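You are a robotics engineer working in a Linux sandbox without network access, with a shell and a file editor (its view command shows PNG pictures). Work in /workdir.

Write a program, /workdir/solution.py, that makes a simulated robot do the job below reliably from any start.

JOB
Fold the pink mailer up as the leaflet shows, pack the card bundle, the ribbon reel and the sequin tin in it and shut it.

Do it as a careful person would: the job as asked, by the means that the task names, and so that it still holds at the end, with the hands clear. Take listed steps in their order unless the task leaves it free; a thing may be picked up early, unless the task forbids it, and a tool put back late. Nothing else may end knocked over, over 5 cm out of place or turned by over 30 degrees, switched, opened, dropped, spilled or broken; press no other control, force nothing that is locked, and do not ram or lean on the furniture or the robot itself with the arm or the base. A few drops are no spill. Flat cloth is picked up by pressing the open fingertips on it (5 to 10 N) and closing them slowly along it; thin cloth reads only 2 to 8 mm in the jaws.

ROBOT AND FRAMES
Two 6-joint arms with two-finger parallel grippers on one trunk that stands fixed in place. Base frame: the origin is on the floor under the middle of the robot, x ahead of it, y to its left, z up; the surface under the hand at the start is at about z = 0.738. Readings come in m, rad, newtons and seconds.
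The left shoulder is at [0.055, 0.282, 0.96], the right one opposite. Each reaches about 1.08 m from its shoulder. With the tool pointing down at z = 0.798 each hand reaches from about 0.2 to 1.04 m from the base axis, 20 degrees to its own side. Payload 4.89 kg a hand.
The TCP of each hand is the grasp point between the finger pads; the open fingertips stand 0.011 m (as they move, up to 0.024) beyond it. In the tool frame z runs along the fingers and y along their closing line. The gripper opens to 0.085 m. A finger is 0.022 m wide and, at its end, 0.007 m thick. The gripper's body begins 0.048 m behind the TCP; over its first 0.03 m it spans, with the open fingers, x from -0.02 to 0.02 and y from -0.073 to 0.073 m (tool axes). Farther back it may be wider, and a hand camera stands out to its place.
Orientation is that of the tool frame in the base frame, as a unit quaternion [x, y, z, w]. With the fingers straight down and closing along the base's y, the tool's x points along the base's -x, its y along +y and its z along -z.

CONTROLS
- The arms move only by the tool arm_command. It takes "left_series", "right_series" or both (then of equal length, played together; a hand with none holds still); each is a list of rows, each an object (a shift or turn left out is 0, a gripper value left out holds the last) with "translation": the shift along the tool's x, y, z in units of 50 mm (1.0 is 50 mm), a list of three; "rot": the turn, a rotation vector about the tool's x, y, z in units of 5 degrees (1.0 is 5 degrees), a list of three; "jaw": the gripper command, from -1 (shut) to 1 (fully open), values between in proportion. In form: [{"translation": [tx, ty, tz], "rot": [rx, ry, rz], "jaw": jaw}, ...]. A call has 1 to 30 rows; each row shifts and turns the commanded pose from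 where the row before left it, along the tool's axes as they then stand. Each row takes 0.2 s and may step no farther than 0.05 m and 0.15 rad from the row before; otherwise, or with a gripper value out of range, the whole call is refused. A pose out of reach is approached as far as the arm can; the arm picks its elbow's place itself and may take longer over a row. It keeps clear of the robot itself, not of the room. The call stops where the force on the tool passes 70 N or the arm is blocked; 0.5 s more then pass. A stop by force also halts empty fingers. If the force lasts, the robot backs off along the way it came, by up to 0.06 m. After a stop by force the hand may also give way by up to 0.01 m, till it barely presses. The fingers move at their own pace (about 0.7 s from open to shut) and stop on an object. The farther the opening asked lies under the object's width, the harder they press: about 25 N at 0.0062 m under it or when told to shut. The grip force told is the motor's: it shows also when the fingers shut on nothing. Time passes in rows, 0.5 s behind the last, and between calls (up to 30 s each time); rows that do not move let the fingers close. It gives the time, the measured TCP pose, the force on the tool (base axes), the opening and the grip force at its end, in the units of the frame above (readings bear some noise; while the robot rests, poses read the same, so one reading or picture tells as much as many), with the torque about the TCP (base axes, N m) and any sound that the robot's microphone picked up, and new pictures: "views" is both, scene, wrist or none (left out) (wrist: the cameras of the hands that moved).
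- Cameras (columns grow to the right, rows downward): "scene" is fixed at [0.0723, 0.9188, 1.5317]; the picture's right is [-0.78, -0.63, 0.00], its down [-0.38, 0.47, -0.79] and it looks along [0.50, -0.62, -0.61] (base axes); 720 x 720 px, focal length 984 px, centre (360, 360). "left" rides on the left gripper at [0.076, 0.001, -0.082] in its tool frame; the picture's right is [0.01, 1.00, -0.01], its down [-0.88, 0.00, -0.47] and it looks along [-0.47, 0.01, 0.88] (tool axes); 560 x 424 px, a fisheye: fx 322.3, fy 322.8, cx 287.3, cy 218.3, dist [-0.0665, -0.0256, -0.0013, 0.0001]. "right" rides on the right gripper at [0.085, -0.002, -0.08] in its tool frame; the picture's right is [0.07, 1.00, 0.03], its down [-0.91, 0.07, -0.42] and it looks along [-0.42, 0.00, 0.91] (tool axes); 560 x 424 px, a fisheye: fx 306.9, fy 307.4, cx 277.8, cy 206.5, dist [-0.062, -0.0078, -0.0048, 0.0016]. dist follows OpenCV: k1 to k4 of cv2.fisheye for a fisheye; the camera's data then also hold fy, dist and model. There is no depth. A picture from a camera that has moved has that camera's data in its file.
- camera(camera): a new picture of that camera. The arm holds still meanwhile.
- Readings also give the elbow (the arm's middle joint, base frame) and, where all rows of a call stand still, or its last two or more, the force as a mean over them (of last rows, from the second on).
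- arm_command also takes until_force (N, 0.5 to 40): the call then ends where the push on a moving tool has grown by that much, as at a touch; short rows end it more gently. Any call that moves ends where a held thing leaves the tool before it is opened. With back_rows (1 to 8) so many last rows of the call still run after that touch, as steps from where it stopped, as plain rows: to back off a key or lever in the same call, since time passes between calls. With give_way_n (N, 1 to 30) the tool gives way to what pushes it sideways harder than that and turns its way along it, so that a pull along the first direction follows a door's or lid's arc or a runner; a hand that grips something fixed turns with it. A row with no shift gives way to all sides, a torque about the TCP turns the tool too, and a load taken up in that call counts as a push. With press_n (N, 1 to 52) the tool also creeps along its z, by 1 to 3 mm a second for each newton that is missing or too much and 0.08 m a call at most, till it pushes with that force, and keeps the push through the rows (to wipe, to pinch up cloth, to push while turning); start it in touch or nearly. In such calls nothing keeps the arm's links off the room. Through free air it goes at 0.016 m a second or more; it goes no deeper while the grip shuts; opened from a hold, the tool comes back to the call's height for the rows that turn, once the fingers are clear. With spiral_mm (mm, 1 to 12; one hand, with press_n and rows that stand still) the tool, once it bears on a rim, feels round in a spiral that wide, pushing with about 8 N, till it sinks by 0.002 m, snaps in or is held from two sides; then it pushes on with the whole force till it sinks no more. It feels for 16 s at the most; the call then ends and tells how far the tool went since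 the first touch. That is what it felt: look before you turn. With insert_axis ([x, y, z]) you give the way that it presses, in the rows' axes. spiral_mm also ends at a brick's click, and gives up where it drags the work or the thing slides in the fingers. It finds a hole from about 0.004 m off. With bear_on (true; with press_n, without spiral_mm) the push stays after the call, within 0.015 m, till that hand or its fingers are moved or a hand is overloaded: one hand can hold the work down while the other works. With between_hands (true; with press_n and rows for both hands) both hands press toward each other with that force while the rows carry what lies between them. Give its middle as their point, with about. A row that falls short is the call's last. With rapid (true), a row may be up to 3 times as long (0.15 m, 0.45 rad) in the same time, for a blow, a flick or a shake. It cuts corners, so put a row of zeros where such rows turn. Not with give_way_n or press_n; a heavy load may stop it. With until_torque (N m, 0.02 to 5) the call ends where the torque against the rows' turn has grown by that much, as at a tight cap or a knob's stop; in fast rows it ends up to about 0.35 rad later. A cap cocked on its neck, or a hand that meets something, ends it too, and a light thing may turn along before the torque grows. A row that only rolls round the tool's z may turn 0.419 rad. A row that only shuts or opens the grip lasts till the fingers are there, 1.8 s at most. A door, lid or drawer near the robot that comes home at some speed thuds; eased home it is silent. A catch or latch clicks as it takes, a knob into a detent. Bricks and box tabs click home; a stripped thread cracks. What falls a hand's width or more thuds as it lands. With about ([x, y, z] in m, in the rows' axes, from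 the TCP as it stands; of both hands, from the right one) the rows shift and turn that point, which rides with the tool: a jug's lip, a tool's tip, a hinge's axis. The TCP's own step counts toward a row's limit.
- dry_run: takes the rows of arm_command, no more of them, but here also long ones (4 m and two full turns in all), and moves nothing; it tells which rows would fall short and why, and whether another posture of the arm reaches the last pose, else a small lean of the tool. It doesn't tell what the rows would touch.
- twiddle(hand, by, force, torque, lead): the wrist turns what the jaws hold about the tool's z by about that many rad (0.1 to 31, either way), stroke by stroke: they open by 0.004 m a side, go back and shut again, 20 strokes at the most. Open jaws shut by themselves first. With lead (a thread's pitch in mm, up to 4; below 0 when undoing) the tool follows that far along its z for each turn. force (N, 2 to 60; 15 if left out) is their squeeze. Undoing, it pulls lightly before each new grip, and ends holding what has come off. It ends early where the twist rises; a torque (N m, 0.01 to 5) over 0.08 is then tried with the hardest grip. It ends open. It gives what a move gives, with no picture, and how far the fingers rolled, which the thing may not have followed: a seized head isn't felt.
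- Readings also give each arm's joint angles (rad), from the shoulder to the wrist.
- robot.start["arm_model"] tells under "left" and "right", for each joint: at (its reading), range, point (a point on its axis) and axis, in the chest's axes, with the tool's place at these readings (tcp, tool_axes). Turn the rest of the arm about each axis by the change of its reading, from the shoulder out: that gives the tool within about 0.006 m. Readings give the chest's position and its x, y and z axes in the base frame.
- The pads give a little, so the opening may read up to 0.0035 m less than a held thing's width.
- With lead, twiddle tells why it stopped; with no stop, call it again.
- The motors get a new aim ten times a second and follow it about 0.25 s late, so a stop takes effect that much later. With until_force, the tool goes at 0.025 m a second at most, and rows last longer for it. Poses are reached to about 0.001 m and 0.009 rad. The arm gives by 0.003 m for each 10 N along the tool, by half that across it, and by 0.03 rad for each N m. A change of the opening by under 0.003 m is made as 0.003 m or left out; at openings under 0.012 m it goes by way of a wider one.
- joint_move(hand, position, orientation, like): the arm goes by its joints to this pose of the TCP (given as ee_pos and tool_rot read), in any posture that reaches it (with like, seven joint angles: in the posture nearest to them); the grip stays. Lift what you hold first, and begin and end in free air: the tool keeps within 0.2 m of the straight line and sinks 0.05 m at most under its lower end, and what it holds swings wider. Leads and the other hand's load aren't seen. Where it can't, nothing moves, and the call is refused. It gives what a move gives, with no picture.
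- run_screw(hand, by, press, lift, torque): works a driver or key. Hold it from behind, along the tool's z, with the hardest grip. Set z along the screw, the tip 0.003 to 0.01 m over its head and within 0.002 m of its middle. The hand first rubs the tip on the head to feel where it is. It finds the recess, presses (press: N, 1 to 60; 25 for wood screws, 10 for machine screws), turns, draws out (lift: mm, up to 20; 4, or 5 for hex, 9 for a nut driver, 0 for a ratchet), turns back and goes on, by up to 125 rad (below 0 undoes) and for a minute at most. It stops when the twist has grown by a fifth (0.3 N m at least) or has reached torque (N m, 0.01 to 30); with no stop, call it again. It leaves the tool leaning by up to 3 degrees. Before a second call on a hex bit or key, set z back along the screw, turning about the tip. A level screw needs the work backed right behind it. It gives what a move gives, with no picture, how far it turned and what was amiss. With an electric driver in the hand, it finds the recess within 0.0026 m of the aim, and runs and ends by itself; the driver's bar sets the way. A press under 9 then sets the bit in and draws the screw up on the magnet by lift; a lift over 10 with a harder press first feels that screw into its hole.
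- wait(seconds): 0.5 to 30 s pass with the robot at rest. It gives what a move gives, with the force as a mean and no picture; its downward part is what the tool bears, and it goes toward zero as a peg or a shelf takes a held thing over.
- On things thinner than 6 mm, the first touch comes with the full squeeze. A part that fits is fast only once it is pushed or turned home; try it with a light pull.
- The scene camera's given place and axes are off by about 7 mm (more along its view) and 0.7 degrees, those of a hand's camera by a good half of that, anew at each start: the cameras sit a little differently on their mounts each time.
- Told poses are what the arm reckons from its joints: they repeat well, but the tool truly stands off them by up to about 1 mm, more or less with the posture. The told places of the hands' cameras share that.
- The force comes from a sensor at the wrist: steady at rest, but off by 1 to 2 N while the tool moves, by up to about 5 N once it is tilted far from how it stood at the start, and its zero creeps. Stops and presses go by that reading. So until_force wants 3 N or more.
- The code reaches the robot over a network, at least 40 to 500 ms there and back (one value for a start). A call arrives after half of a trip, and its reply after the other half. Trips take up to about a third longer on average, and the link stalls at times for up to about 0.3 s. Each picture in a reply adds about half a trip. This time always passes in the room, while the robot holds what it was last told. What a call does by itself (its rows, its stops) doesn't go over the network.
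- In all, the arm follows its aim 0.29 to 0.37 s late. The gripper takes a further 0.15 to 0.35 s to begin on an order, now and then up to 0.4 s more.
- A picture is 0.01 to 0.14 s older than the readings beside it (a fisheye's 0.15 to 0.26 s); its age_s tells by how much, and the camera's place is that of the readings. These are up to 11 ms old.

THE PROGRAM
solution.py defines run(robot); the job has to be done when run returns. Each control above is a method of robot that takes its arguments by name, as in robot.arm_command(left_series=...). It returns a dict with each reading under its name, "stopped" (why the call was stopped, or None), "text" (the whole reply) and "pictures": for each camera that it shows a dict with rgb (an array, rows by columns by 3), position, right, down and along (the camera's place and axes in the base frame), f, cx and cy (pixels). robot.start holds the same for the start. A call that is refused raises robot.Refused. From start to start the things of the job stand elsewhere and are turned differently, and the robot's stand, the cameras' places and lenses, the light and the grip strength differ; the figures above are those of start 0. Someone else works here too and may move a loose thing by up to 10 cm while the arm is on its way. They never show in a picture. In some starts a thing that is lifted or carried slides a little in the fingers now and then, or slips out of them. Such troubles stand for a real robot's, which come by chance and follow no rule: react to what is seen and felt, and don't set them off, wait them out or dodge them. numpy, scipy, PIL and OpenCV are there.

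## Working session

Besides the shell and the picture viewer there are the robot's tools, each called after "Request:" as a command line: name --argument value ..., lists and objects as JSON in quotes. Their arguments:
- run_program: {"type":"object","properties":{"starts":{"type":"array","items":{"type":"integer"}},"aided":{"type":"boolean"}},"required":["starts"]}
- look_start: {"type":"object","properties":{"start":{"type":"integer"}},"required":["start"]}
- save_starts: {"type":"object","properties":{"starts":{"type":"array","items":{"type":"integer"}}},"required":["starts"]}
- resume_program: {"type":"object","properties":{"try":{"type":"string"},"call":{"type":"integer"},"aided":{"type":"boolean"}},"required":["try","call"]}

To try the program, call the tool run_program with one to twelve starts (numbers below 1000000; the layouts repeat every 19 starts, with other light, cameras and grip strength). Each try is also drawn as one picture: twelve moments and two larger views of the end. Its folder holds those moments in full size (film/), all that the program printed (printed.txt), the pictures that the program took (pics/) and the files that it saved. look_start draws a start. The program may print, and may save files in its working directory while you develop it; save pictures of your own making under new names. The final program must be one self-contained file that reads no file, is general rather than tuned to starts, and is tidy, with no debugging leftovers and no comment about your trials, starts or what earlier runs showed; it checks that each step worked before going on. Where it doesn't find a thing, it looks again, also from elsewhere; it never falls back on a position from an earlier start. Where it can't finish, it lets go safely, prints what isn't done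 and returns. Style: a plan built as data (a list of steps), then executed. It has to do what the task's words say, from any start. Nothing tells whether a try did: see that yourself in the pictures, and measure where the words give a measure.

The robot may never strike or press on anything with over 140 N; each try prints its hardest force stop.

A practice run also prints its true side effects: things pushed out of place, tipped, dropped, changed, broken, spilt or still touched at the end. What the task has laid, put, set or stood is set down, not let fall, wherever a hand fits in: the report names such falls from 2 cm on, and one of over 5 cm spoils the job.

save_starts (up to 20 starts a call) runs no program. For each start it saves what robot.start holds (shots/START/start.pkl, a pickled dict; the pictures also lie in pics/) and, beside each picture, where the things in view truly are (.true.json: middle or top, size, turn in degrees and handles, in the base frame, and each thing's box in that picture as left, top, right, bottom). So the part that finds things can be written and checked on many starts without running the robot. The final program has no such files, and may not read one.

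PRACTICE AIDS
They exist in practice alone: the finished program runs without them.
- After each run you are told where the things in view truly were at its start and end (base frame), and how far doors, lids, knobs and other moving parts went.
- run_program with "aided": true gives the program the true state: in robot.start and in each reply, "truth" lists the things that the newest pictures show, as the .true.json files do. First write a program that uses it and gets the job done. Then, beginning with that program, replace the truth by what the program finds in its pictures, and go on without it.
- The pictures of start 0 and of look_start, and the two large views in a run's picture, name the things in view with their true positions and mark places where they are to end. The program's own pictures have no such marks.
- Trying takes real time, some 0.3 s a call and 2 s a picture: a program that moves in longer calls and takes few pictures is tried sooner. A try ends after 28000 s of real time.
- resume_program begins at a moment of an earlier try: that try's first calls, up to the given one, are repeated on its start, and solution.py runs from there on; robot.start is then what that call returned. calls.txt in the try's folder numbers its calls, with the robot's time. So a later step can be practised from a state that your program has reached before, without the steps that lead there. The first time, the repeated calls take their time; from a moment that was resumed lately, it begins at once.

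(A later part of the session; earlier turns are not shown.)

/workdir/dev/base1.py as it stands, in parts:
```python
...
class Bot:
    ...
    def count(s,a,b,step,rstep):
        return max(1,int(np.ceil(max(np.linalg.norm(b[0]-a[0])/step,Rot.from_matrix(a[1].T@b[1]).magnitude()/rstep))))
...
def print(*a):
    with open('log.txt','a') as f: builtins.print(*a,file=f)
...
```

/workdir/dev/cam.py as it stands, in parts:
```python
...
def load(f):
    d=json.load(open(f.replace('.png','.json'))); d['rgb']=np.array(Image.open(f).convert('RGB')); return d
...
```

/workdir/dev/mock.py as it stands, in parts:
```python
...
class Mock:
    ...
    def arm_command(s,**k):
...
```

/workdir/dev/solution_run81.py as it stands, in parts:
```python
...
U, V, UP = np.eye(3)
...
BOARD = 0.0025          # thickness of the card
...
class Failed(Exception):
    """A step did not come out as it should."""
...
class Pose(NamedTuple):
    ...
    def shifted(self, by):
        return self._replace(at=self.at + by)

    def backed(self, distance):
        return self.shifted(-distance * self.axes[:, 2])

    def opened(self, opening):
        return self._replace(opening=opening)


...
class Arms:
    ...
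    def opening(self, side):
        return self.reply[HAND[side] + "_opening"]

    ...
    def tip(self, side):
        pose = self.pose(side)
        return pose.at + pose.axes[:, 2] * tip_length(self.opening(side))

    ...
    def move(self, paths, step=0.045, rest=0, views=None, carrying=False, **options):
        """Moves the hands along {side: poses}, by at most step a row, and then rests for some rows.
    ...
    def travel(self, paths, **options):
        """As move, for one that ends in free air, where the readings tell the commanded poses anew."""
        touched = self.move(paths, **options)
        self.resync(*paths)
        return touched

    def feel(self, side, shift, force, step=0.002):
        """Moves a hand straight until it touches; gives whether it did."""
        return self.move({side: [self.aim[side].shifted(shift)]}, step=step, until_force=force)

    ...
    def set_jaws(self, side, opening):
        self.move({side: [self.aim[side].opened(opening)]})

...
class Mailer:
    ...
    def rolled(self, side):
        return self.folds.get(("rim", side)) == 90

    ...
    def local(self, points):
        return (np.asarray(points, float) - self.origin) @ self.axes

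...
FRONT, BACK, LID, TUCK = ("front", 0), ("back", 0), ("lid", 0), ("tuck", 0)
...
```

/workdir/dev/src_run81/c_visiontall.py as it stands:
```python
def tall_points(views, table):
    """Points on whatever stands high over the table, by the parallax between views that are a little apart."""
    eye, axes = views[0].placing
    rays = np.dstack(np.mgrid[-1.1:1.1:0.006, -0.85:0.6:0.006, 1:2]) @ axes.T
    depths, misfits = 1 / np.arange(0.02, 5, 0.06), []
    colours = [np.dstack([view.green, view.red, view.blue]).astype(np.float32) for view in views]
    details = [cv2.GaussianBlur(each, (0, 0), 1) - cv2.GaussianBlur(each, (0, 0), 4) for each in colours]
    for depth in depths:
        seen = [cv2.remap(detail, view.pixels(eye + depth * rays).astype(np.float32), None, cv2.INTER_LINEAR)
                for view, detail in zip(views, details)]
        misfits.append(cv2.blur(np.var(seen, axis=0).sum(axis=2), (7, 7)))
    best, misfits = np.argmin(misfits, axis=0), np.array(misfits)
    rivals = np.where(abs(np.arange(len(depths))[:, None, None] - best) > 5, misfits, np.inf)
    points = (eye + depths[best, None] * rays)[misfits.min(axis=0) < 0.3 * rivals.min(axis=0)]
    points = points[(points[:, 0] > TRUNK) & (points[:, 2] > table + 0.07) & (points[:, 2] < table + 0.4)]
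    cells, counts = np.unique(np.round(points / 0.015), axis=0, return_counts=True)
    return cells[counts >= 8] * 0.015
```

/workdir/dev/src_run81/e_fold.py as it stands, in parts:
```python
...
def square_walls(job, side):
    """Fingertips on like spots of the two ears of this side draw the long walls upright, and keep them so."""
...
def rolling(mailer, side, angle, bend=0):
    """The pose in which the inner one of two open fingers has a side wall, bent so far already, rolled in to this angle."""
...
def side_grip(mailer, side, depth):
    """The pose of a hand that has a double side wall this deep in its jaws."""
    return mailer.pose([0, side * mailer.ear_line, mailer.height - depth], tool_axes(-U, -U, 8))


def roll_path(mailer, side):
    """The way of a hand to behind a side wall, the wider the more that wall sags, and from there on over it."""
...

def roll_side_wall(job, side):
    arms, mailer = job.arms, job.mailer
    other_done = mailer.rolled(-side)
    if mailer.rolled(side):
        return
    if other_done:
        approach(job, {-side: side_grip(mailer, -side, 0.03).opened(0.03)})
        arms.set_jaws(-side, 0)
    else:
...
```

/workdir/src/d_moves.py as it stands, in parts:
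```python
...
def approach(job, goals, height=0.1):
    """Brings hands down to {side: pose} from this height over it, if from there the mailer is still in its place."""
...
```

```bash
cd /workdir && python3 - <<'EOF'
def sub(f,a,b):
    s=open(f).read(); assert s.count(a)==1,(f,a); open(f,'w').write(s.replace(a,b))
sub('src/c_visiontall.py',"(points[:, 2] < table + 0.4)]","(points[:, 2] < table + 0.34)]")
sub('src/c_visiontall.py',"""    return cells[counts >= 8] * 0.015
""","""    points = cells[counts >= 8] * 0.015
    # What stands on the table shows as a column of points, not as a few in mid-air.
    return points[(cdist(points[:, :2], points[:, :2]) < 0.06).sum(axis=1) >= 6]
""")
EOF
python3 - <<'EOF'
import pickle,numpy as np
from scipy.spatial.distance import cdist
np.set_printoptions(suppress=True,precision=2)
for d,r in pickle.load(open('/workdir/dev/tall.pkl','rb')):
    if not r: continue
    o=[]
    for P in r.values():
        k=(cdist(P[:,:2],P[:,:2])<.06).sum(1)>=6; Q=P[~k]; Q=Q[(Q[:,0]<.85)&(abs(Q[:,1])<.6)]
        if len(Q): o.append(f'{len(Q)}:{Q[Q[:,2].argmax()]}')
    if o: print(d.split('/')[-1],*o)
EOF
awk '$1>118{printf "%s:%.1f%s ",$1,$2-p,($4=="arm_command"?"":$4)} {p=$2}' runs/081_start215/calls.txt; echo; sed -n '/== roll_side_wall 1/,/== place_for_lid/p' runs/079_start206/log.txt | sed 's/stops so far.*N//' | cut -c1-170
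```

```text
067_start143 1:[ 0.53 -0.42  0.84]
066_start147 4:[ 0.65 -0.32  0.82]
070_start153 1:[ 0.79 -0.36  0.82]
070_start155 6:[ 0.77 -0.38  0.82]
070_start156 1:[ 0.63 -0.24  0.81]
072_start164 3:[ 0.67 -0.38  0.82]
071_start167 4:[ 0.6  -0.48  0.84]
071_start200 2:[ 0.51 -0.42  0.85]
079_start202 7:[ 0.66 -0.36  0.81]
079_start204 2:[ 0.65 -0.28  0.82]
079_start209 2:[ 0.69 -0.36  0.85]
079_start210 1:[ 0.79 -0.42  0.82]
079_start220 1:[ 0.63 -0.58  0.81]
081_start213 7:[ 0.61 -0.3   0.81]
081_start215 1:[0.72 0.57 1.12]
081_start217 3:[ 0.45 -0.4   1.14]
081_start218 4:[ 0.78 -0.53  0.85]
081_start219 4:[ 0.51 -0.43  0.84]
081_start221 5:[ 0.73 -0.33  0.82]
119:4.4 120:5.3 121:3.6 122:2.8 123:2.6 124:1.8 125:2.2 126:2.7 127:1.4 128:1.9 129:2.2 130:2.4 131:1.0 132:4.4 133:6.1 134:5.0 135:1.6 136:4.4 137:5.6 138:3.6 139:2.7 140:2.5 141:1.8 142:2.0 143:2.2 144:1.8 145:1.4 146:1.4 147:4.3 148:9.9 149:5.0 150:1.6 151:4.8 152:3.4 153:3.1 154:2.8 155:2.6 156:1.7 157:2.4 158:2.4 159:1.8 160:2.5 161:2.3 162:1.7 163:1.6 164:1.9 165:2.1 166:2.4 167:0.9 168:1.4 169:1.4 170:4.4 171:9.7 172:5.0 173:1.6 174:4.8 175:3.4 176:3.2 177:2.7 178:2.3 179:1.8 180:2.2 181:2.3 182:1.6 183:2.2 184:2.4 185:1.6 186:1.4 187:2.0 188:2.0 189:2.4 190:1.0 191:1.4 192:1.4 193:4.4 194:9.8 195:5.0 196:1.6 197:4.8 198:3.4 199:3.2 200:2.8 201:2.1 202:1.9 203:2.2 204:2.3 205:1.6 206:2.4 207:2.4 208:1.6 209:1.4 210:2.0 211:2.1 212:2.4 213:0.9 214:1.4 215:1.6 216:4.3 
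== roll_side_wall 1 t=503 call=149 F=87 B=86 Lfe=82 Lbe=84 Lo=41 Li=1 Rfe=90 Rbe=90 Ro=90 Rt=89 Ri=91 |box(-1,-1,1) y-0 t0 
150 approach:2 r o30.4;  
151 approach:6 r o30.4;  
152 roll_side_wa:7 r o9.7;  
153 roll_side_wa:12 l e(-0,-2,-1) o58.0; B=88 
154 roll_side_wa:13 l F(-0,0,2) o58.0; Lfe=90 Lbe=90 Lo=90 Lt=66 Li=13 
155 roll_side_wa:15 l F(-0,-1,2) o40.7; Lt=99 Li=54 
156 roll_side_wa:20 l F(-2,-2,16) e(1,-1,6) o9.2; Lt=73 Li=107 
157 roll_side_wa:23 l F(1,-0,4) e(1,-1,21) o9.2; Lt=81 Li=99 heard: click, click  touch
158 roll_side_wa:28 l o30.4; F=89 
159 roll_side_wa:29 l;  
160 roll_side_wa:30 l e(0,-0,13);   touch
161 roll_side_wa:31 l F(-7,-0,44) e(0,-1,-2); B=89 Lt=95 Li=86 
162 roll_side_wa:32 l e(-0,-0,-20);  
163 roll_side_wa:34 r o30.4;  
164 withdraw:7 l o85.1; r o84.9;  
  seen 395 left outer wall=91/90
== place_for_lid t=551 call=164 F=89 B=89 Lfe=90 Lbe=90 Lo=90 Lt=94 Li=86 Rfe=90 Rbe=90 Ro=90 Rt=88 Ri=92 |box(-1,-1,1) y0 t0 
```

View /workdir/runs/081_start215/film.png

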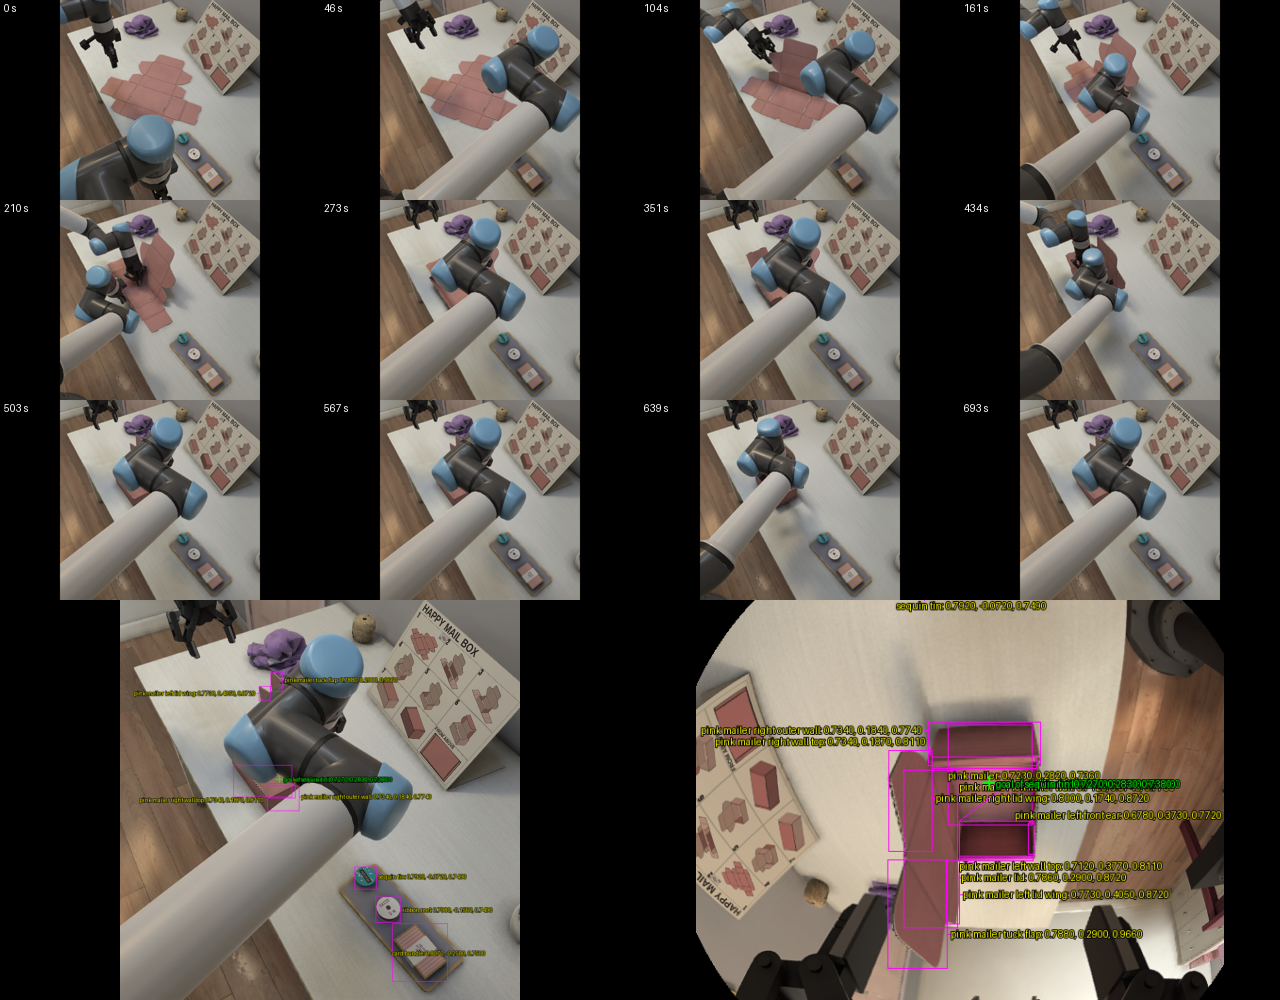

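```bash
cd /workdir && cat dev/peek.py; cat > solution.py <<'EOF'
import numpy as np
from scipy.spatial.transform import Rotation
def show(r,tag):
    T={t['name'].replace('pink mailer','').strip():t for t in r.get('truth',[])}
    print(tag,*[f"{h[0]} {np.round(r[h+'_ee_pos'],4).tolist()} F{np.round(r[h+'_ft_force']).tolist()} o{r[h+'_opening']}" for h in('left','right')],[(k,T[k]['now']) for k in('left wall top','left inner wall') if k in T],[T[k]['centre'] for k in('left wall top',) if k in T],[l[:80] for l in r['text'].split('\n') if 'heard' in l or 'stopped' in l])
def run(robot):
    r=robot.start; show(r,'start')
    R=Rotation.from_quat(r['left_tool_rot']).as_matrix()
    r=robot.arm_command(left_series=[{}]*8,press_n=42,insert_axis=(R.T@[0,0,-1]).tolist(),views='both'); show(r,'press')
EOF
grep -h "roll_side_wa" runs/0[67]*/log.txt | grep heard | awk '{print $2}' | sort | uniq -c; grep -h "roll_side_wa:31" runs/079*/log.txt | sed 's/stops so far.*N//' | cut -c1-120
```

```text
import numpy as np
def run(robot):
    r=robot.start
    print({k:np.round(v,3).tolist() for k,v in r.items() if k.endswith(('ee_pos','ft_force','opening'))}, r['stopped'])
    for c in ('scene','left','right'): robot.camera(camera=c)
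      5 roll_side_wa:20
      2 roll_side_wa:22
     17 roll_side_wa:23
     23 roll_side_wa:24
      2 roll_side_wa:30
      4 roll_side_wa:31
119 roll_side_wa:31 r F(-9,-0,42) e(0,1,-2); Rt=94 Ri=86
133 roll_side_wa:31 l F(-6,-0,42) e(0,-1,-2); Lt=95 Li=86
128 roll_side_wa:31 r F(-10,-2,42) e(0,1,-2); Rt=95 Ri=86
145 roll_side_wa:31 l F(-8,-0,42) e(0,-1,-2); Lt=95 Li=86
146 roll_side_wa:31 r F(-8,-4,42) e(-0,1,-2); Rt=94 Ri=86
163 roll_side_wa:31 l F(-8,-0,44) e(0,-1,-2); Lt=95 Li=85
114 roll_side_wa:31 r F(-6,-0,42) e(0,1,-2); Rt=94 Ri=86
128 roll_side_wa:31 l F(-7,0,42) e(-0,-0,-2); Lt=95 Li=86
147 roll_side_wa:31 r F(-6,-1,41) e(0,1,-2); F=84 Rt=88 Ri=91 |box(4,-0,1) y-1 t0 heard: click, click 
161 roll_side_wa:31 l F(-7,-0,44) e(0,-1,-2); B=89 Lt=95 Li=86 
125 roll_side_wa:31 r F(-10,-4,42) e(-0,1,-2); Rt=94 Ri=86
139 roll_side_wa:31 l F(-7,-2,42) e(0,-0,-2); Lt=95 Li=86
119 roll_side_wa:31 r F(-9,-1,41) e(-0,1,-2); Rt=94 Ri=86
133 roll_side_wa:31 l F(-6,0,40) e(-0,-1,-2); Lt=95 Li=86
116 roll_side_wa:31 r F(-9,-4,41) e(0,1,-2); Rt=94 Ri=86
130 roll_side_wa:31 l F(-7,1,41) e(0,-0,-2); Lt=95 Li=86
113 roll_side_wa:31 r F(-10,-2,42) e(0,1,-2); Rt=94 Ri=86
127 roll_side_wa:31 l F(-9,-0,43) e(0,-0,-2); Lt=95 Li=85
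134 roll_side_wa:31 r F(-9,-2,43) e(0,1,-2); Rt=94 Ri=86
155 roll_side_wa:31 l F(-7,1,43) e(0,-0,-2); Lt=95 Li=86
```

Request:
resume_program --try "081_start215" --call 143 --aided true

```text
start 215: the program ran to its end; ended at 496 s after 1 calls; force stops 1, the hardest at 101 N; side effects: hm mailer right side is still touched; hm mailer right inner is still touched; hm mailer left inner is still touched; hm mailer left roll is still touched; picture: runs/082_start215/film.png
truly, at the start (base frame, m): pink mailer middle [0.759, 0.197, 0.736], turned -49.0 degrees; card bundle middle [0.807, -0.258, 0.75], turned 98.0 degrees; pink mailer inside top [0.762, 0.2, 0.737], turned -49.0 degrees; ribbon reel middle [0.798, -0.156, 0.749], turned 10.0 degrees; sequin tin middle [0.792, -0.072, 0.749], turned 93.0 degrees; pink mailer left outer wall middle [0.67, 0.301, 0.736], turned to 0.0 degrees (shut 90.0, open 0.0); pink mailer left wall top middle [0.643, 0.332, 0.736], turned to 0.0 degrees (shut 90.0, open 0.0); pink mailer left front ear middle [0.604, 0.227, 0.736], turned to -0.0 degrees (shut 90.0, open 0.0); pink mailer left inner wall middle [0.617, 0.362, 0.736], turned to 0.0 degrees (shut 90.0, open 0.0); pink mailer left back ear middle [0.753, 0.355, 0.736], turned to 0.0 degrees (shut 90.0, open 0.0); pink mailer front wall middle [0.684, 0.132, 0.736], turned to 0.0 degrees (shut 90.0, open 0.0); pink mailer back wall middle [0.835, 0.262, 0.736], turned to -0.0 degrees (shut 90.0, open 0.0); pink mailer left lid wing middle [0.833, 0.415, 0.736], turned to 0.0 degrees (shut 90.0, open 0.0); gift board middle [0.806, -0.187, 0.738], turned -169.0 degrees; pink mailer right front ear middle [0.765, 0.04, 0.736], turned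 to -0.0 degrees (shut 90.0, open 0.0); pink mailer lid middle [0.909, 0.327, 0.736], turned to -0.0 degrees (shut 90.0, open 0.0)
truly, at the end (base frame, m): pink mailer middle [0.723, 0.281, 0.736], turned -83.0 degrees; card bundle middle [0.807, -0.258, 0.75], turned 98.0 degrees; pink mailer inside top [0.727, 0.281, 0.738], turned -83.0 degrees; ribbon reel middle [0.798, -0.156, 0.749], turned 10.0 degrees; sequin tin middle [0.792, -0.072, 0.749], turned 93.0 degrees; pink mailer right wall top middle [0.734, 0.186, 0.812], turned to 94.4 degrees (shut 90.0, open 0.0); pink mailer left wall top middle [0.712, 0.376, 0.811], turned to 94.8 degrees (shut 90.0, open 0.0); pink mailer right outer wall middle [0.734, 0.183, 0.775], turned to 89.7 degrees (shut 90.0, open 0.0); pink mailer right inner wall middle [0.734, 0.189, 0.774], turned to 85.9 degrees (shut 90.0, open 0.0); pink mailer right front ear middle [0.699, 0.182, 0.773], turned to 89.6 degrees (shut 90.0, open 0.0); pink mailer right back ear middle [0.769, 0.19, 0.773], turned to 89.6 degrees (shut 90.0, open 0.0); pink mailer left inner wall middle [0.712, 0.373, 0.774], turned to 85.0 degrees (shut 90.0, open 0.0); pink mailer left outer wall middle [0.712, 0.38, 0.774], turned to 89.7 degrees (shut 90.0, open 0.0); pink mailer left front ear middle [0.677, 0.372, 0.773], turned to 89.6 degrees (shut 90.0, open 0.0); pink mailer left back ear middle [0.747, 0.38, 0.773], turned to 89.6 degrees (shut 90.0, open 0.0); pink mailer left lid wing middle [0.775, 0.404, 0.872], turned to -0.7 degrees (shut 90.0, open 0.0)
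truly, parts that move: pink mailer left outer wall turns from 90 (shut) to 0 (open) degrees: 0 at the start, 0 to 93.9 on the way, 89.7 at the end; pink mailer left wall top turns from 90 (shut) to 0 (open) degrees: 0 at the start, 0 to 99.4 on the way, 94.8 at the end; pink mailer left front ear turns from 90 (shut) to 0 (open) degrees: -0 at the start, -0 to 149.7 on the way, 89.6 at the end; pink mailer left inner wall turns from 90 (shut) to 0 (open) degrees: 0 at the start, 0 to 98.5 on the way, 85 at the end; pink mailer left back ear turns from 90 (shut) to 0 (open) degrees: 0 at the start, -2.3 to 155.2 on the way, 89.6 at the end; pink mailer front wall turns from 90 (shut) to 0 (open) degrees: 0 at the start, 0 to 124.3 on the way, 87.3 at the end; pink mailer back wall turns from 90 (shut) to 0 (open) degrees: -0 at the start, -0 to 136.1 on the way, 87.6 at the end; pink mailer left lid wing turns from 90 (shut) to 0 (open) degrees: 0 at the start, -0.7 to 8.4 on the way, -0.7 at the end
start l [0.7107, 0.3682, 0.8379] F[0.0, -0.0, 4.0] o0.0 r [0.7316, 0.1833, 0.8014] F[1.0, -0.0, 1.0] o0.0096 [('left wall top', 81.9), ('left inner wall', 97.5)] [[0.712, 0.374, 0.812]] ['stopped in row 8 (left hand): the force on the tool changed by as much as was as']
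press l [0.7116, 0.3655, 0.8303] F[-3.0, -2.0, 6.0] o0.0 r [0.7307, 0.185, 0.8022] F[1.0, 1.0, 1.0] o0.0096 [('left wall top', 94.8), ('left inner wall', 85.0)] [[0.712, 0.376, 0.811]] ['stopped in row 6 (left hand): the force on the tool passed its limit at 101 N (t']
```

```bash
cd /workdir && cat > solution.py <<'EOF'
import numpy as np
from scipy.spatial.transform import Rotation
def show(r,tag):
    T={t['name'].replace('pink mailer','').strip():t for t in r.get('truth',[])}
    print(tag,*[f"{np.round(r[h+'_ee_pos'],4).tolist()} F{np.round(r[h+'_ft_force']).astype(int).tolist()}" for h in('left',)],[T[k]['now'] for k in('left wall top','left inner wall') if k in T],[T[k]['centre'][1] for k in('left wall top',) if k in T],[l[-110:-80] if 'passed' in l else l for l in r['text'].split('\n') if 'heard' in l or 'passed' in l])
def run(robot):
    r=robot.start; show(r,'start'); p0=np.array(r['left_ee_pos'])
    R=Rotation.from_quat(r['left_tool_rot']).as_matrix()
    def press(f): return robot.arm_command(left_series=[{}]*8,press_n=f,insert_axis=(R.T@[0,0,-1]).tolist(),views='wrist')
    def go(d,n=1,**k): return robot.arm_command(left_series=[{'translation':(R.T@d/.05/n).tolist()}]*n,**k)
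    for f in (14,19,24,29): r=press(f); show(r,f)
    for off in (.002,.004,.006,.008,.010,.012):
        r=go(np.array([0,0,.025]),2); r=go(p0+[0,off,.008]-r['left_ee_pos'],2)
        r=go(np.array([0,0,-.02]),10,until_force=8)
        r=press(42); show(r,off)
EOF
grep -h "survey " runs/079*/log.txt | grep -v ==
```

```text
  survey 2186 [1.1 0.5]
  survey 2252 [1.4 0.6]
  survey 2164 [0.7 0.3]
  survey 2197 [ 1.7 -0. ]
  survey 2005 [0.7 0.2]
  survey 2383 [ 1.2 -0.1]
  survey 2253 [1.1 0.6]
  survey 2134 [2.5 0.6]
  survey 2098 [ 0.3 -0. ]
  survey 2194 [1.9 0.4]
```

Request:
resume_program --try "081_start215" --call 143 --aided true

```text
start 215: the program ran to its end; ended at 545 s after 28 calls; force stops 2, the hardest at 108 N; side effects: hm mailer right side is still touched; hm mailer right inner is still touched; hm mailer left roll is still touched; picture: runs/083_start215/film.png
truly, at the start (base frame, m): pink mailer middle [0.759, 0.197, 0.736], turned -49.0 degrees; card bundle middle [0.807, -0.258, 0.75], turned 98.0 degrees; pink mailer inside top [0.762, 0.2, 0.737], turned -49.0 degrees; ribbon reel middle [0.798, -0.156, 0.749], turned 10.0 degrees; sequin tin middle [0.792, -0.072, 0.749], turned 93.0 degrees; pink mailer left outer wall middle [0.67, 0.301, 0.736], turned to 0.0 degrees (shut 90.0, open 0.0); pink mailer left wall top middle [0.643, 0.332, 0.736], turned to 0.0 degrees (shut 90.0, open 0.0); pink mailer left front ear middle [0.604, 0.227, 0.736], turned to -0.0 degrees (shut 90.0, open 0.0); pink mailer left inner wall middle [0.617, 0.362, 0.736], turned to 0.0 degrees (shut 90.0, open 0.0); pink mailer left back ear middle [0.753, 0.355, 0.736], turned to 0.0 degrees (shut 90.0, open 0.0); pink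 mailer front wall middle [0.684, 0.132, 0.736], turned to 0.0 degrees (shut 90.0, open 0.0); pink mailer back wall middle [0.835, 0.262, 0.736], turned to -0.0 degrees (shut 90.0, open 0.0); pink mailer left lid wing middle [0.833, 0.415, 0.736], turned to 0.0 degrees (shut 90.0, open 0.0); gift board middle [0.806, -0.187, 0.738], turned -169.0 degrees; pink mailer right front ear middle [0.765, 0.04, 0.736], turned to -0.0 degrees (shut 90.0, open 0.0); pink mailer lid middle [0.909, 0.327, 0.736], turned to -0.0 degrees (shut 90.0, open 0.0)
truly, at the end (base frame, m): pink mailer middle [0.721, 0.285, 0.737], turned -83.0 degrees; card bundle middle [0.807, -0.258, 0.75], turned 98.0 degrees; pink mailer inside top [0.726, 0.286, 0.738], turned -83.0 degrees; ribbon reel middle [0.798, -0.156, 0.749], turned 10.0 degrees; sequin tin middle [0.792, -0.072, 0.749], turned 93.0 degrees; pink mailer right wall top middle [0.732, 0.191, 0.812], turned to 94.7 degrees (shut 90.0, open 0.0); pink mailer left wall top middle [0.711, 0.38, 0.811], turned to 94.4 degrees (shut 90.0, open 0.0); pink mailer right outer wall middle [0.733, 0.187, 0.775], turned to 89.7 degrees (shut 90.0, open 0.0); pink mailer right inner wall middle [0.732, 0.194, 0.775], turned to 85.7 degrees (shut 90.0, open 0.0); pink mailer right front ear middle [0.698, 0.186, 0.774], turned to 89.6 degrees (shut 90.0, open 0.0); pink mailer right back ear middle [0.767, 0.194, 0.774], turned to 89.6 degrees (shut 90.0, open 0.0); pink mailer left outer wall middle [0.71, 0.384, 0.774], turned to 90.2 degrees (shut 90.0, open 0.0); pink mailer left inner wall middle [0.711, 0.377, 0.773], turned to 85.1 degrees (shut 90.0, open 0.0); pink mailer left front ear middle [0.676, 0.376, 0.772], turned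 to 89.8 degrees (shut 90.0, open 0.0); pink mailer left lid wing middle [0.773, 0.409, 0.872], turned to -0.7 degrees (shut 90.0, open 0.0); pink mailer right lid wing middle [0.799, 0.178, 0.873], turned to -0.0 degrees (shut 90.0, open 0.0)
truly, parts that move: pink mailer left outer wall turns from 90 (shut) to 0 (open) degrees: 0 at the start, 0 to 90.3 on the way, 90.2 at the end; pink mailer left wall top turns from 90 (shut) to 0 (open) degrees: 0 at the start, 0 to 94.9 on the way, 94.4 at the end; pink mailer left front ear turns from 90 (shut) to 0 (open) degrees: -0 at the start, -0 to 90 on the way, 89.8 at the end; pink mailer left inner wall turns from 90 (shut) to 0 (open) degrees: 0 at the start, 0 to 97.5 on the way, 85.1 at the end; pink mailer left back ear turns from 90 (shut) to 0 (open) degrees: 0 at the start, 0 to 90 on the way, 89.8 at the end; pink mailer front wall turns from 90 (shut) to 0 (open) degrees: 0 at the start, 0 to 0 on the way, 0 at the end; pink mailer back wall turns from 90 (shut) to 0 (open) degrees: -0 at the start, -0 to -0 on the way, -0 at the end; pink mailer left lid wing turns from 90 (shut) to 0 (open) degrees: 0 at the start, -0.7 to 0 on the way, -0.7 at the end
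start [0.7107, 0.3682, 0.8379] F[0, 0, 4] [81.9, 97.5] [0.374] []
14 [0.711, 0.3686, 0.8361] F[-1, -4, 16] [82.3, 97.1] [0.375] []
19 [0.7108, 0.3684, 0.8352] F[-2, -4, 20] [91.0, 88.5] [0.375] []
24 [0.7113, 0.3681, 0.8342] F[-3, -4, 24] [94.8, 84.8] [0.375] []
29 [0.711, 0.3653, 0.8305] F[-4, -10, 28] [94.9, 84.6] [0.376] []
0.002 [0.7103, 0.3677, 0.8306] F[-9, -4, 42] [94.8, 84.7] [0.379] []
0.004 [0.7118, 0.3697, 0.8307] F[-1, -3, 5] [94.8, 84.6] [0.38] ['l passed its limit at 108 N (t']
0.006 [0.7118, 0.3713, 0.8311] F[0, -3, 3] [94.8, 84.6] [0.381] ['ol passed its limit at 87 N (t']
0.008 [0.7112, 0.3771, 0.8357] F[-8, 2, 42] [94.5, 85.0] [0.38] []
0.01 [0.7108, 0.3783, 0.8363] F[-7, 2, 42] [94.5, 85.0] [0.38] []
0.012 [0.7112, 0.3796, 0.8364] F[-6, -1, 43] [94.4, 85.1] [0.38] []
```

```bash
cd /workdir && grep -h "roll_side_wa:\(29\|23\)" runs/079*/log.txt | sed 's/stops so far.*N//' | cut -c1-100 | head -44; cat > solution.py <<'EOF'
import numpy as np
def show(r,tag):
    T={t['name'].replace('pink mailer','').strip():t for t in r.get('truth',[])}
    print(tag,*[f"{np.round(r[h+'_ee_pos'],4).tolist()} F{np.round(r[h+'_ft_force']).astype(int).tolist()}" for h in('left','right')],[(k,T[k]['centre'][:2]) for k in('left outer wall','left inner wall','right outer wall','right inner wall') if k in T],T.get('',{}).get('size'),[l for l in r['text'].split('\n') if 'heard' in l])
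def run(robot):
    show(robot.start,'start')
    show(robot.arm_command(left_series=[{'jaw':-0.3}],views='both'),'open')
EOF
```

```text
115 roll_side_wa:23 r F(1,3,1) e(1,2,21) o9.3; Lfe=87 Lbe=90 Rt=81 Ri=99 heard: click, click touch
117 roll_side_wa:29 r; 
129 roll_side_wa:23 l e(1,-1,20) o9.3;  heard: click, click touch
131 roll_side_wa:29 l; 
121 roll_side_wa:23 r e(1,-1,21) o9.1; Rt=80 Ri=101 touch
124 roll_side_wa:23 r e(-1,0,16) o9.1;  touch
126 roll_side_wa:29 r; 
138 roll_side_wa:23 l F(1,2,3) e(1,-1,23) o9.6; Lt=72 Li=108 touch
141 roll_side_wa:23 l e(0,-1,15) o9.1;  heard: click, click touch
143 roll_side_wa:29 l; 
135 roll_side_wa:23 r F(-3,1,4) e(1,2,24) o9.4; Lfe=86 Lbe=87 Rt=72 Ri=108 touch
138 roll_side_wa:23 r e(-1,-1,15) o9.4;  touch
141 roll_side_wa:23 r F(-2,-1,6) e(0,-1,15) o9.4;  touch
144 roll_side_wa:29 r; Rt=79
156 roll_side_wa:23 l F(3,-1,4) e(1,-0,23) o9.4; Lt=79 Li=101 |box(0,0,1) y0 t0 touch
159 roll_side_wa:23 l F(1,-1,3) e(-2,-1,16) o9.4;  touch
161 roll_side_wa:29 l; 
110 roll_side_wa:23 r F(-3,-2,26) e(2,-0,11) o9.1; Rt=81 Ri=100 heard: click, click
112 roll_side_wa:29 r; 
124 roll_side_wa:23 l F(-3,-5,27) e(2,-1,11) o9.1; Lt=82 Li=98 heard: click, click
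126 roll_side_wa:29 l; 
136 roll_side_wa:23 r F(-1,-1,2) e(1,3,22) o9.2; Rt=74 Ri=106  touch
139 roll_side_wa:23 r F(-1,-1,3) e(-0,-0,16) o9.2; Rt=76  touch
142 roll_side_wa:23 r F(-0,-1,3) e(0,0,15) o9.2; F=86  touch
145 roll_side_wa:29 r;  
157 roll_side_wa:23 l F(1,-0,4) e(1,-1,21) o9.2; Lt=81 Li=99 heard: click, click  touch
159 roll_side_wa:29 l;  
121 roll_side_wa:23 r F(-5,-1,29) e(1,2,17) o9.2; Rt=81 Ri=99 heard: click, click
123 roll_side_wa:29 r; 
135 roll_side_wa:23 l F(-3,-5,30) e(2,-1,12) o9.2; Lt=82 Li=98 heard: click, click
137 roll_side_wa:29 l; 
115 roll_side_wa:23 r F(-4,-4,32) e(1,0,14) o9.2; Rt=81 Ri=99 heard: click, click
117 roll_side_wa:29 r; 
129 roll_side_wa:23 l F(-3,-0,30) e(2,-1,12) o9.2; Lt=82 Li=98 heard: click, click
131 roll_side_wa:29 l; 
109 roll_side_wa:23 r F(1,1,2) e(1,1,21) o9.5; Ri=101 touch
112 roll_side_wa:23 r e(-0,-0,16) o9.2; Lo=46 touch
114 roll_side_wa:29 r; 
126 roll_side_wa:23 l F(-5,-3,36) e(2,-1,15) o9.2; Lt=83 Li=97 heard: click, click
128 roll_side_wa:29 l; 
109 roll_side_wa:23 r F(-3,-4,24) e(2,-0,12) o9.2; Ri=100 heard: click, click
111 roll_side_wa:29 r; 
123 roll_side_wa:23 l F(-3,-1,24) e(3,-0,11) o9.2; Lt=81 Li=99 heard: click, click
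125 roll_side_wa:29 l; 
```

Request:
resume_program --try "081_start215" --call 140 --aided true

```text
start 215: the program ran to its end; ended at 490 s after 1 calls; force stops 0; side effects: hm mailer right side is still touched; hm mailer right inner is still touched; picture: runs/084_start215/film.png
truly, at the start (base frame, m): pink mailer middle [0.759, 0.197, 0.736], turned -49.0 degrees; card bundle middle [0.807, -0.258, 0.75], turned 98.0 degrees; pink mailer inside top [0.762, 0.2, 0.737], turned -49.0 degrees; ribbon reel middle [0.798, -0.156, 0.749], turned 10.0 degrees; sequin tin middle [0.792, -0.072, 0.749], turned 93.0 degrees; pink mailer left outer wall middle [0.67, 0.301, 0.736], turned to 0.0 degrees (shut 90.0, open 0.0); pink mailer left wall top middle [0.643, 0.332, 0.736], turned to 0.0 degrees (shut 90.0, open 0.0); pink mailer left front ear middle [0.604, 0.227, 0.736], turned to -0.0 degrees (shut 90.0, open 0.0); pink mailer left inner wall middle [0.617, 0.362, 0.736], turned to 0.0 degrees (shut 90.0, open 0.0); pink mailer left back ear middle [0.753, 0.355, 0.736], turned to 0.0 degrees (shut 90.0, open 0.0); pink mailer front wall middle [0.684, 0.132, 0.736], turned to 0.0 degrees (shut 90.0, open 0.0); pink mailer back wall middle [0.835, 0.262, 0.736], turned to -0.0 degrees (shut 90.0, open 0.0); pink mailer left lid wing middle [0.833, 0.415, 0.736], turned to 0.0 degrees (shut 90.0, open 0.0); gift board middle [0.806, -0.187, 0.738], turned -169.0 degrees; pink mailer right front ear middle [0.765, 0.04, 0.736], turned to -0.0 degrees (shut 90.0, open 0.0); pink mailer lid middle [0.909, 0.327, 0.736], turned to -0.0 degrees (shut 90.0, open 0.0)
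truly, at the end (base frame, m): pink mailer middle [0.724, 0.279, 0.736], turned -83.0 degrees; card bundle middle [0.807, -0.258, 0.75], turned 98.0 degrees; pink mailer inside top [0.728, 0.28, 0.738], turned -83.0 degrees; ribbon reel middle [0.798, -0.156, 0.749], turned 10.0 degrees; sequin tin middle [0.792, -0.072, 0.749], turned 93.0 degrees; pink mailer left inner wall middle [0.713, 0.371, 0.775], turned to 97.5 degrees (shut 90.0, open 0.0); pink mailer left outer wall middle [0.712, 0.378, 0.774], turned to 89.7 degrees (shut 90.0, open 0.0); pink mailer right wall top middle [0.735, 0.184, 0.811], turned to 94.4 degrees (shut 90.0, open 0.0); pink mailer right outer wall middle [0.735, 0.181, 0.774], turned to 89.7 degrees (shut 90.0, open 0.0); pink mailer right inner wall middle [0.735, 0.187, 0.774], turned to 85.9 degrees (shut 90.0, open 0.0); pink mailer left front ear middle [0.677, 0.37, 0.773], turned to 89.6 degrees (shut 90.0, open 0.0); pink mailer left wall top middle [0.712, 0.374, 0.812], turned to 81.9 degrees (shut 90.0, open 0.0); pink mailer left back ear middle [0.747, 0.378, 0.773], turned to 89.6 degrees (shut 90.0, open 0.0); pink mailer right front ear middle [0.7, 0.18, 0.773], turned to 89.6 degrees (shut 90.0, open 0.0); pink mailer right back ear middle [0.77, 0.188, 0.773], turned to 89.6 degrees (shut 90.0, open 0.0); pink mailer right lid wing middle [0.803, 0.172, 0.872], turned to -0.0 degrees (shut 90.0, open 0.0)
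truly, parts that move: pink mailer left outer wall turns from 90 (shut) to 0 (open) degrees: 0 at the start, 0 to 93.9 on the way, 89.7 at the end; pink mailer left wall top turns from 90 (shut) to 0 (open) degrees: 0 at the start, 0 to 99.4 on the way, 81.9 at the end; pink mailer left front ear turns from 90 (shut) to 0 (open) degrees: -0 at the start, -0 to 149.7 on the way, 89.6 at the end; pink mailer left inner wall turns from 90 (shut) to 0 (open) degrees: 0 at the start, 0 to 98.5 on the way, 97.5 at the end; pink mailer left back ear turns from 90 (shut) to 0 (open) degrees: 0 at the start, -2.3 to 155.2 on the way, 89.6 at the end; pink mailer front wall turns from 90 (shut) to 0 (open) degrees: 0 at the start, 0 to 124.3 on the way, 87.3 at the end; pink mailer back wall turns from 90 (shut) to 0 (open) degrees: -0 at the start, -0 to 136.1 on the way, 87.6 at the end; pink mailer left lid wing turns from 90 (shut) to 0 (open) degrees: 0 at the start, -0.7 to 8.4 on the way, -0.7 at the end
start [0.7098, 0.3739, 0.7761] F[0, 0, 0] [0.7315, 0.1833, 0.8015] F[1, -2, 3] [('left outer wall', [0.712, 0.377]), ('left inner wall', [0.712, 0.371]), ('right outer wall', [0.735, 0.181]), ('right inner wall', [0.734, 0.187])] [0.198, 0.124, 0.003] ['heard: click, click']
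open [0.7091, 0.3729, 0.7762] F[0, 0, 1] [0.7316, 0.1832, 0.8013] F[0, -1, 1] [('left outer wall', [0.712, 0.378]), ('left inner wall', [0.713, 0.371]), ('right outer wall', [0.735, 0.181]), ('right inner wall', [0.735, 0.187])] [0.198, 0.124, 0.003] []
```

```bash
cd /workdir && python3 - <<'EOF'
s=open('src/e_fold.py').read()
i=s.index('def roll_side_wall')
s=s[:i]+'''def roll_in(job, side):
    """Rolls a side wall over its ears till its inner panel hangs down in the mailer."""
    arms, mailer = job.arms, job.mailer
    entry, path = roll_path(mailer, side)
    arms.travel({side: entry})
    arms.move({side: path}, step=0.01)
    mailer.folds.update({("outer", side): 52, ("rim", side): 35, ("inner", side): 70})
    if arms.move({side: [rolling(mailer, side, angle) for angle in range(185, 246, 15)]}, step=0.005, until_force=20):
        arms.travel({side: (entry + path)[::-1]}, step=0.02)
        raise Failed("the side wall's rim is blocked")


def lock_tabs(job, side):
    """Squeezes a rolled side wall and pushes it down, and then presses on its rim, where the jaws have found it to be."""
    arms, mailer = job.arms, job.mailer
    deep, both_tabs = side_grip(mailer, side, min(mailer.height - 0.012, 0.057)), arms.clicks + 2
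    for again in range(3):
        if again:
            arms.move({side: [deep.opened(0.025)]}, step=0.004)
        arms.move({side: [deep]}, step=0.002, rest=4)
        if arms.opening(side) < 2 * BOARD:
            raise Failed("the side wall is not in the jaws")
        arms.feel(side, -UP * 0.016, 26)
        if arms.clicks >= both_tabs:
            break
    off = mailer.local(arms.tip(side))[1] - side * (mailer.ear_line + 0.001)
    over = side_grip(mailer, side, -0.012).shifted(mailer.axes @ V * off)
    arms.set_jaws(side, 0.03)
    arms.travel({side: [over.opened(0.03)]})
    arms.travel({side: [over]}, rest=3)
    arms.feel(side, -UP * 0.02, 8)
    for force in (28, 42):
        arms.press(side, -UP, force, [], 0.002, rest=8)
        if arms.clicks >= both_tabs:
            break
    arms.travel({side: [over.backed(0.02)]})


def roll_side_wall(job, side):
    """The other hand holds the mailer by the opposite side wall, or by its ears while that is not rolled."""
    arms, mailer, clicks = job.arms, job.mailer, job.arms.clicks
    if mailer.rolled(side):
        return
    if mailer.rolled(-side):
        approach(job, {-side: side_grip(mailer, -side, 0.03).opened(0.03)})
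        arms.set_jaws(-side, 0)
    else:
        square_walls(job, -side)
    mailer.folds.update({FRONT: 88, BACK: 88})
    try:
        roll_in(job, side)
        lock_tabs(job, side)
    finally:
        if arms.clicks > clicks:
            locked = [(kind, side) for kind in ("front ear", "back ear", "outer", "rim", "inner")]
            mailer.folds.update({FRONT: 90, BACK: 89, **dict.fromkeys(locked, 90)})
    if mailer.rolled(-side):
        arms.set_jaws(-side, 0.03)
    if not mailer.rolled(side):
        raise Failed("the side wall's tabs did not click home")
'''
open('src/e_fold.py','w').write(s)
EOF
python3 dev/build.py '*P(0)' && cat dev/k dev/r && dev/k '081_*'
```

```text
#!/usr/bin/env python3
"""k runglob: the open, packed box and the shut one, for each try"""
import sys; sys.path.insert(0,'/workdir/dev')
from lib import *
ims=[]
for d in sorted(glob.glob('/workdir/runs/'+sys.argv[1]),key=lambda d:int(d.split('start')[1])):
    both=[f for f in sorted(glob.glob(d+'/pics/*_right.png')) if os.path.exists(f.replace('right','left'))]
    for f in (both[-2],both[-1]):
        im=cam.load(f)['rgb'][60:280,150:370]; im=cv2.resize(im,None,fx=1.1,fy=1.1,interpolation=cv2.INTER_CUBIC)
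        cv2.putText(im,d.split('start')[1],(4,20),0,.7,(255,255,0),2); ims.append(im)
save(ims,6)
#!/bin/bash
# r [run]: failures and end state of each try of the newest run
r=${1:-$(ls /workdir/runs | tail -1 | cut -d_ -f1)}; for d in $(ls -dv /workdir/runs/${r}_*); do echo "# $(basename $d) (L$(( ${d##*start} % 19 ))) $(grep -h '^== end' $d/log.txt | sed -E 's/ (F|B|[LR](fe|be|o|t|i|w))=(8[6-9]|9[0-7])//g; s/== end//')"; grep -hE "^FAILED|Error" $d/log.txt | cut -c1-${2:-150}; done
```

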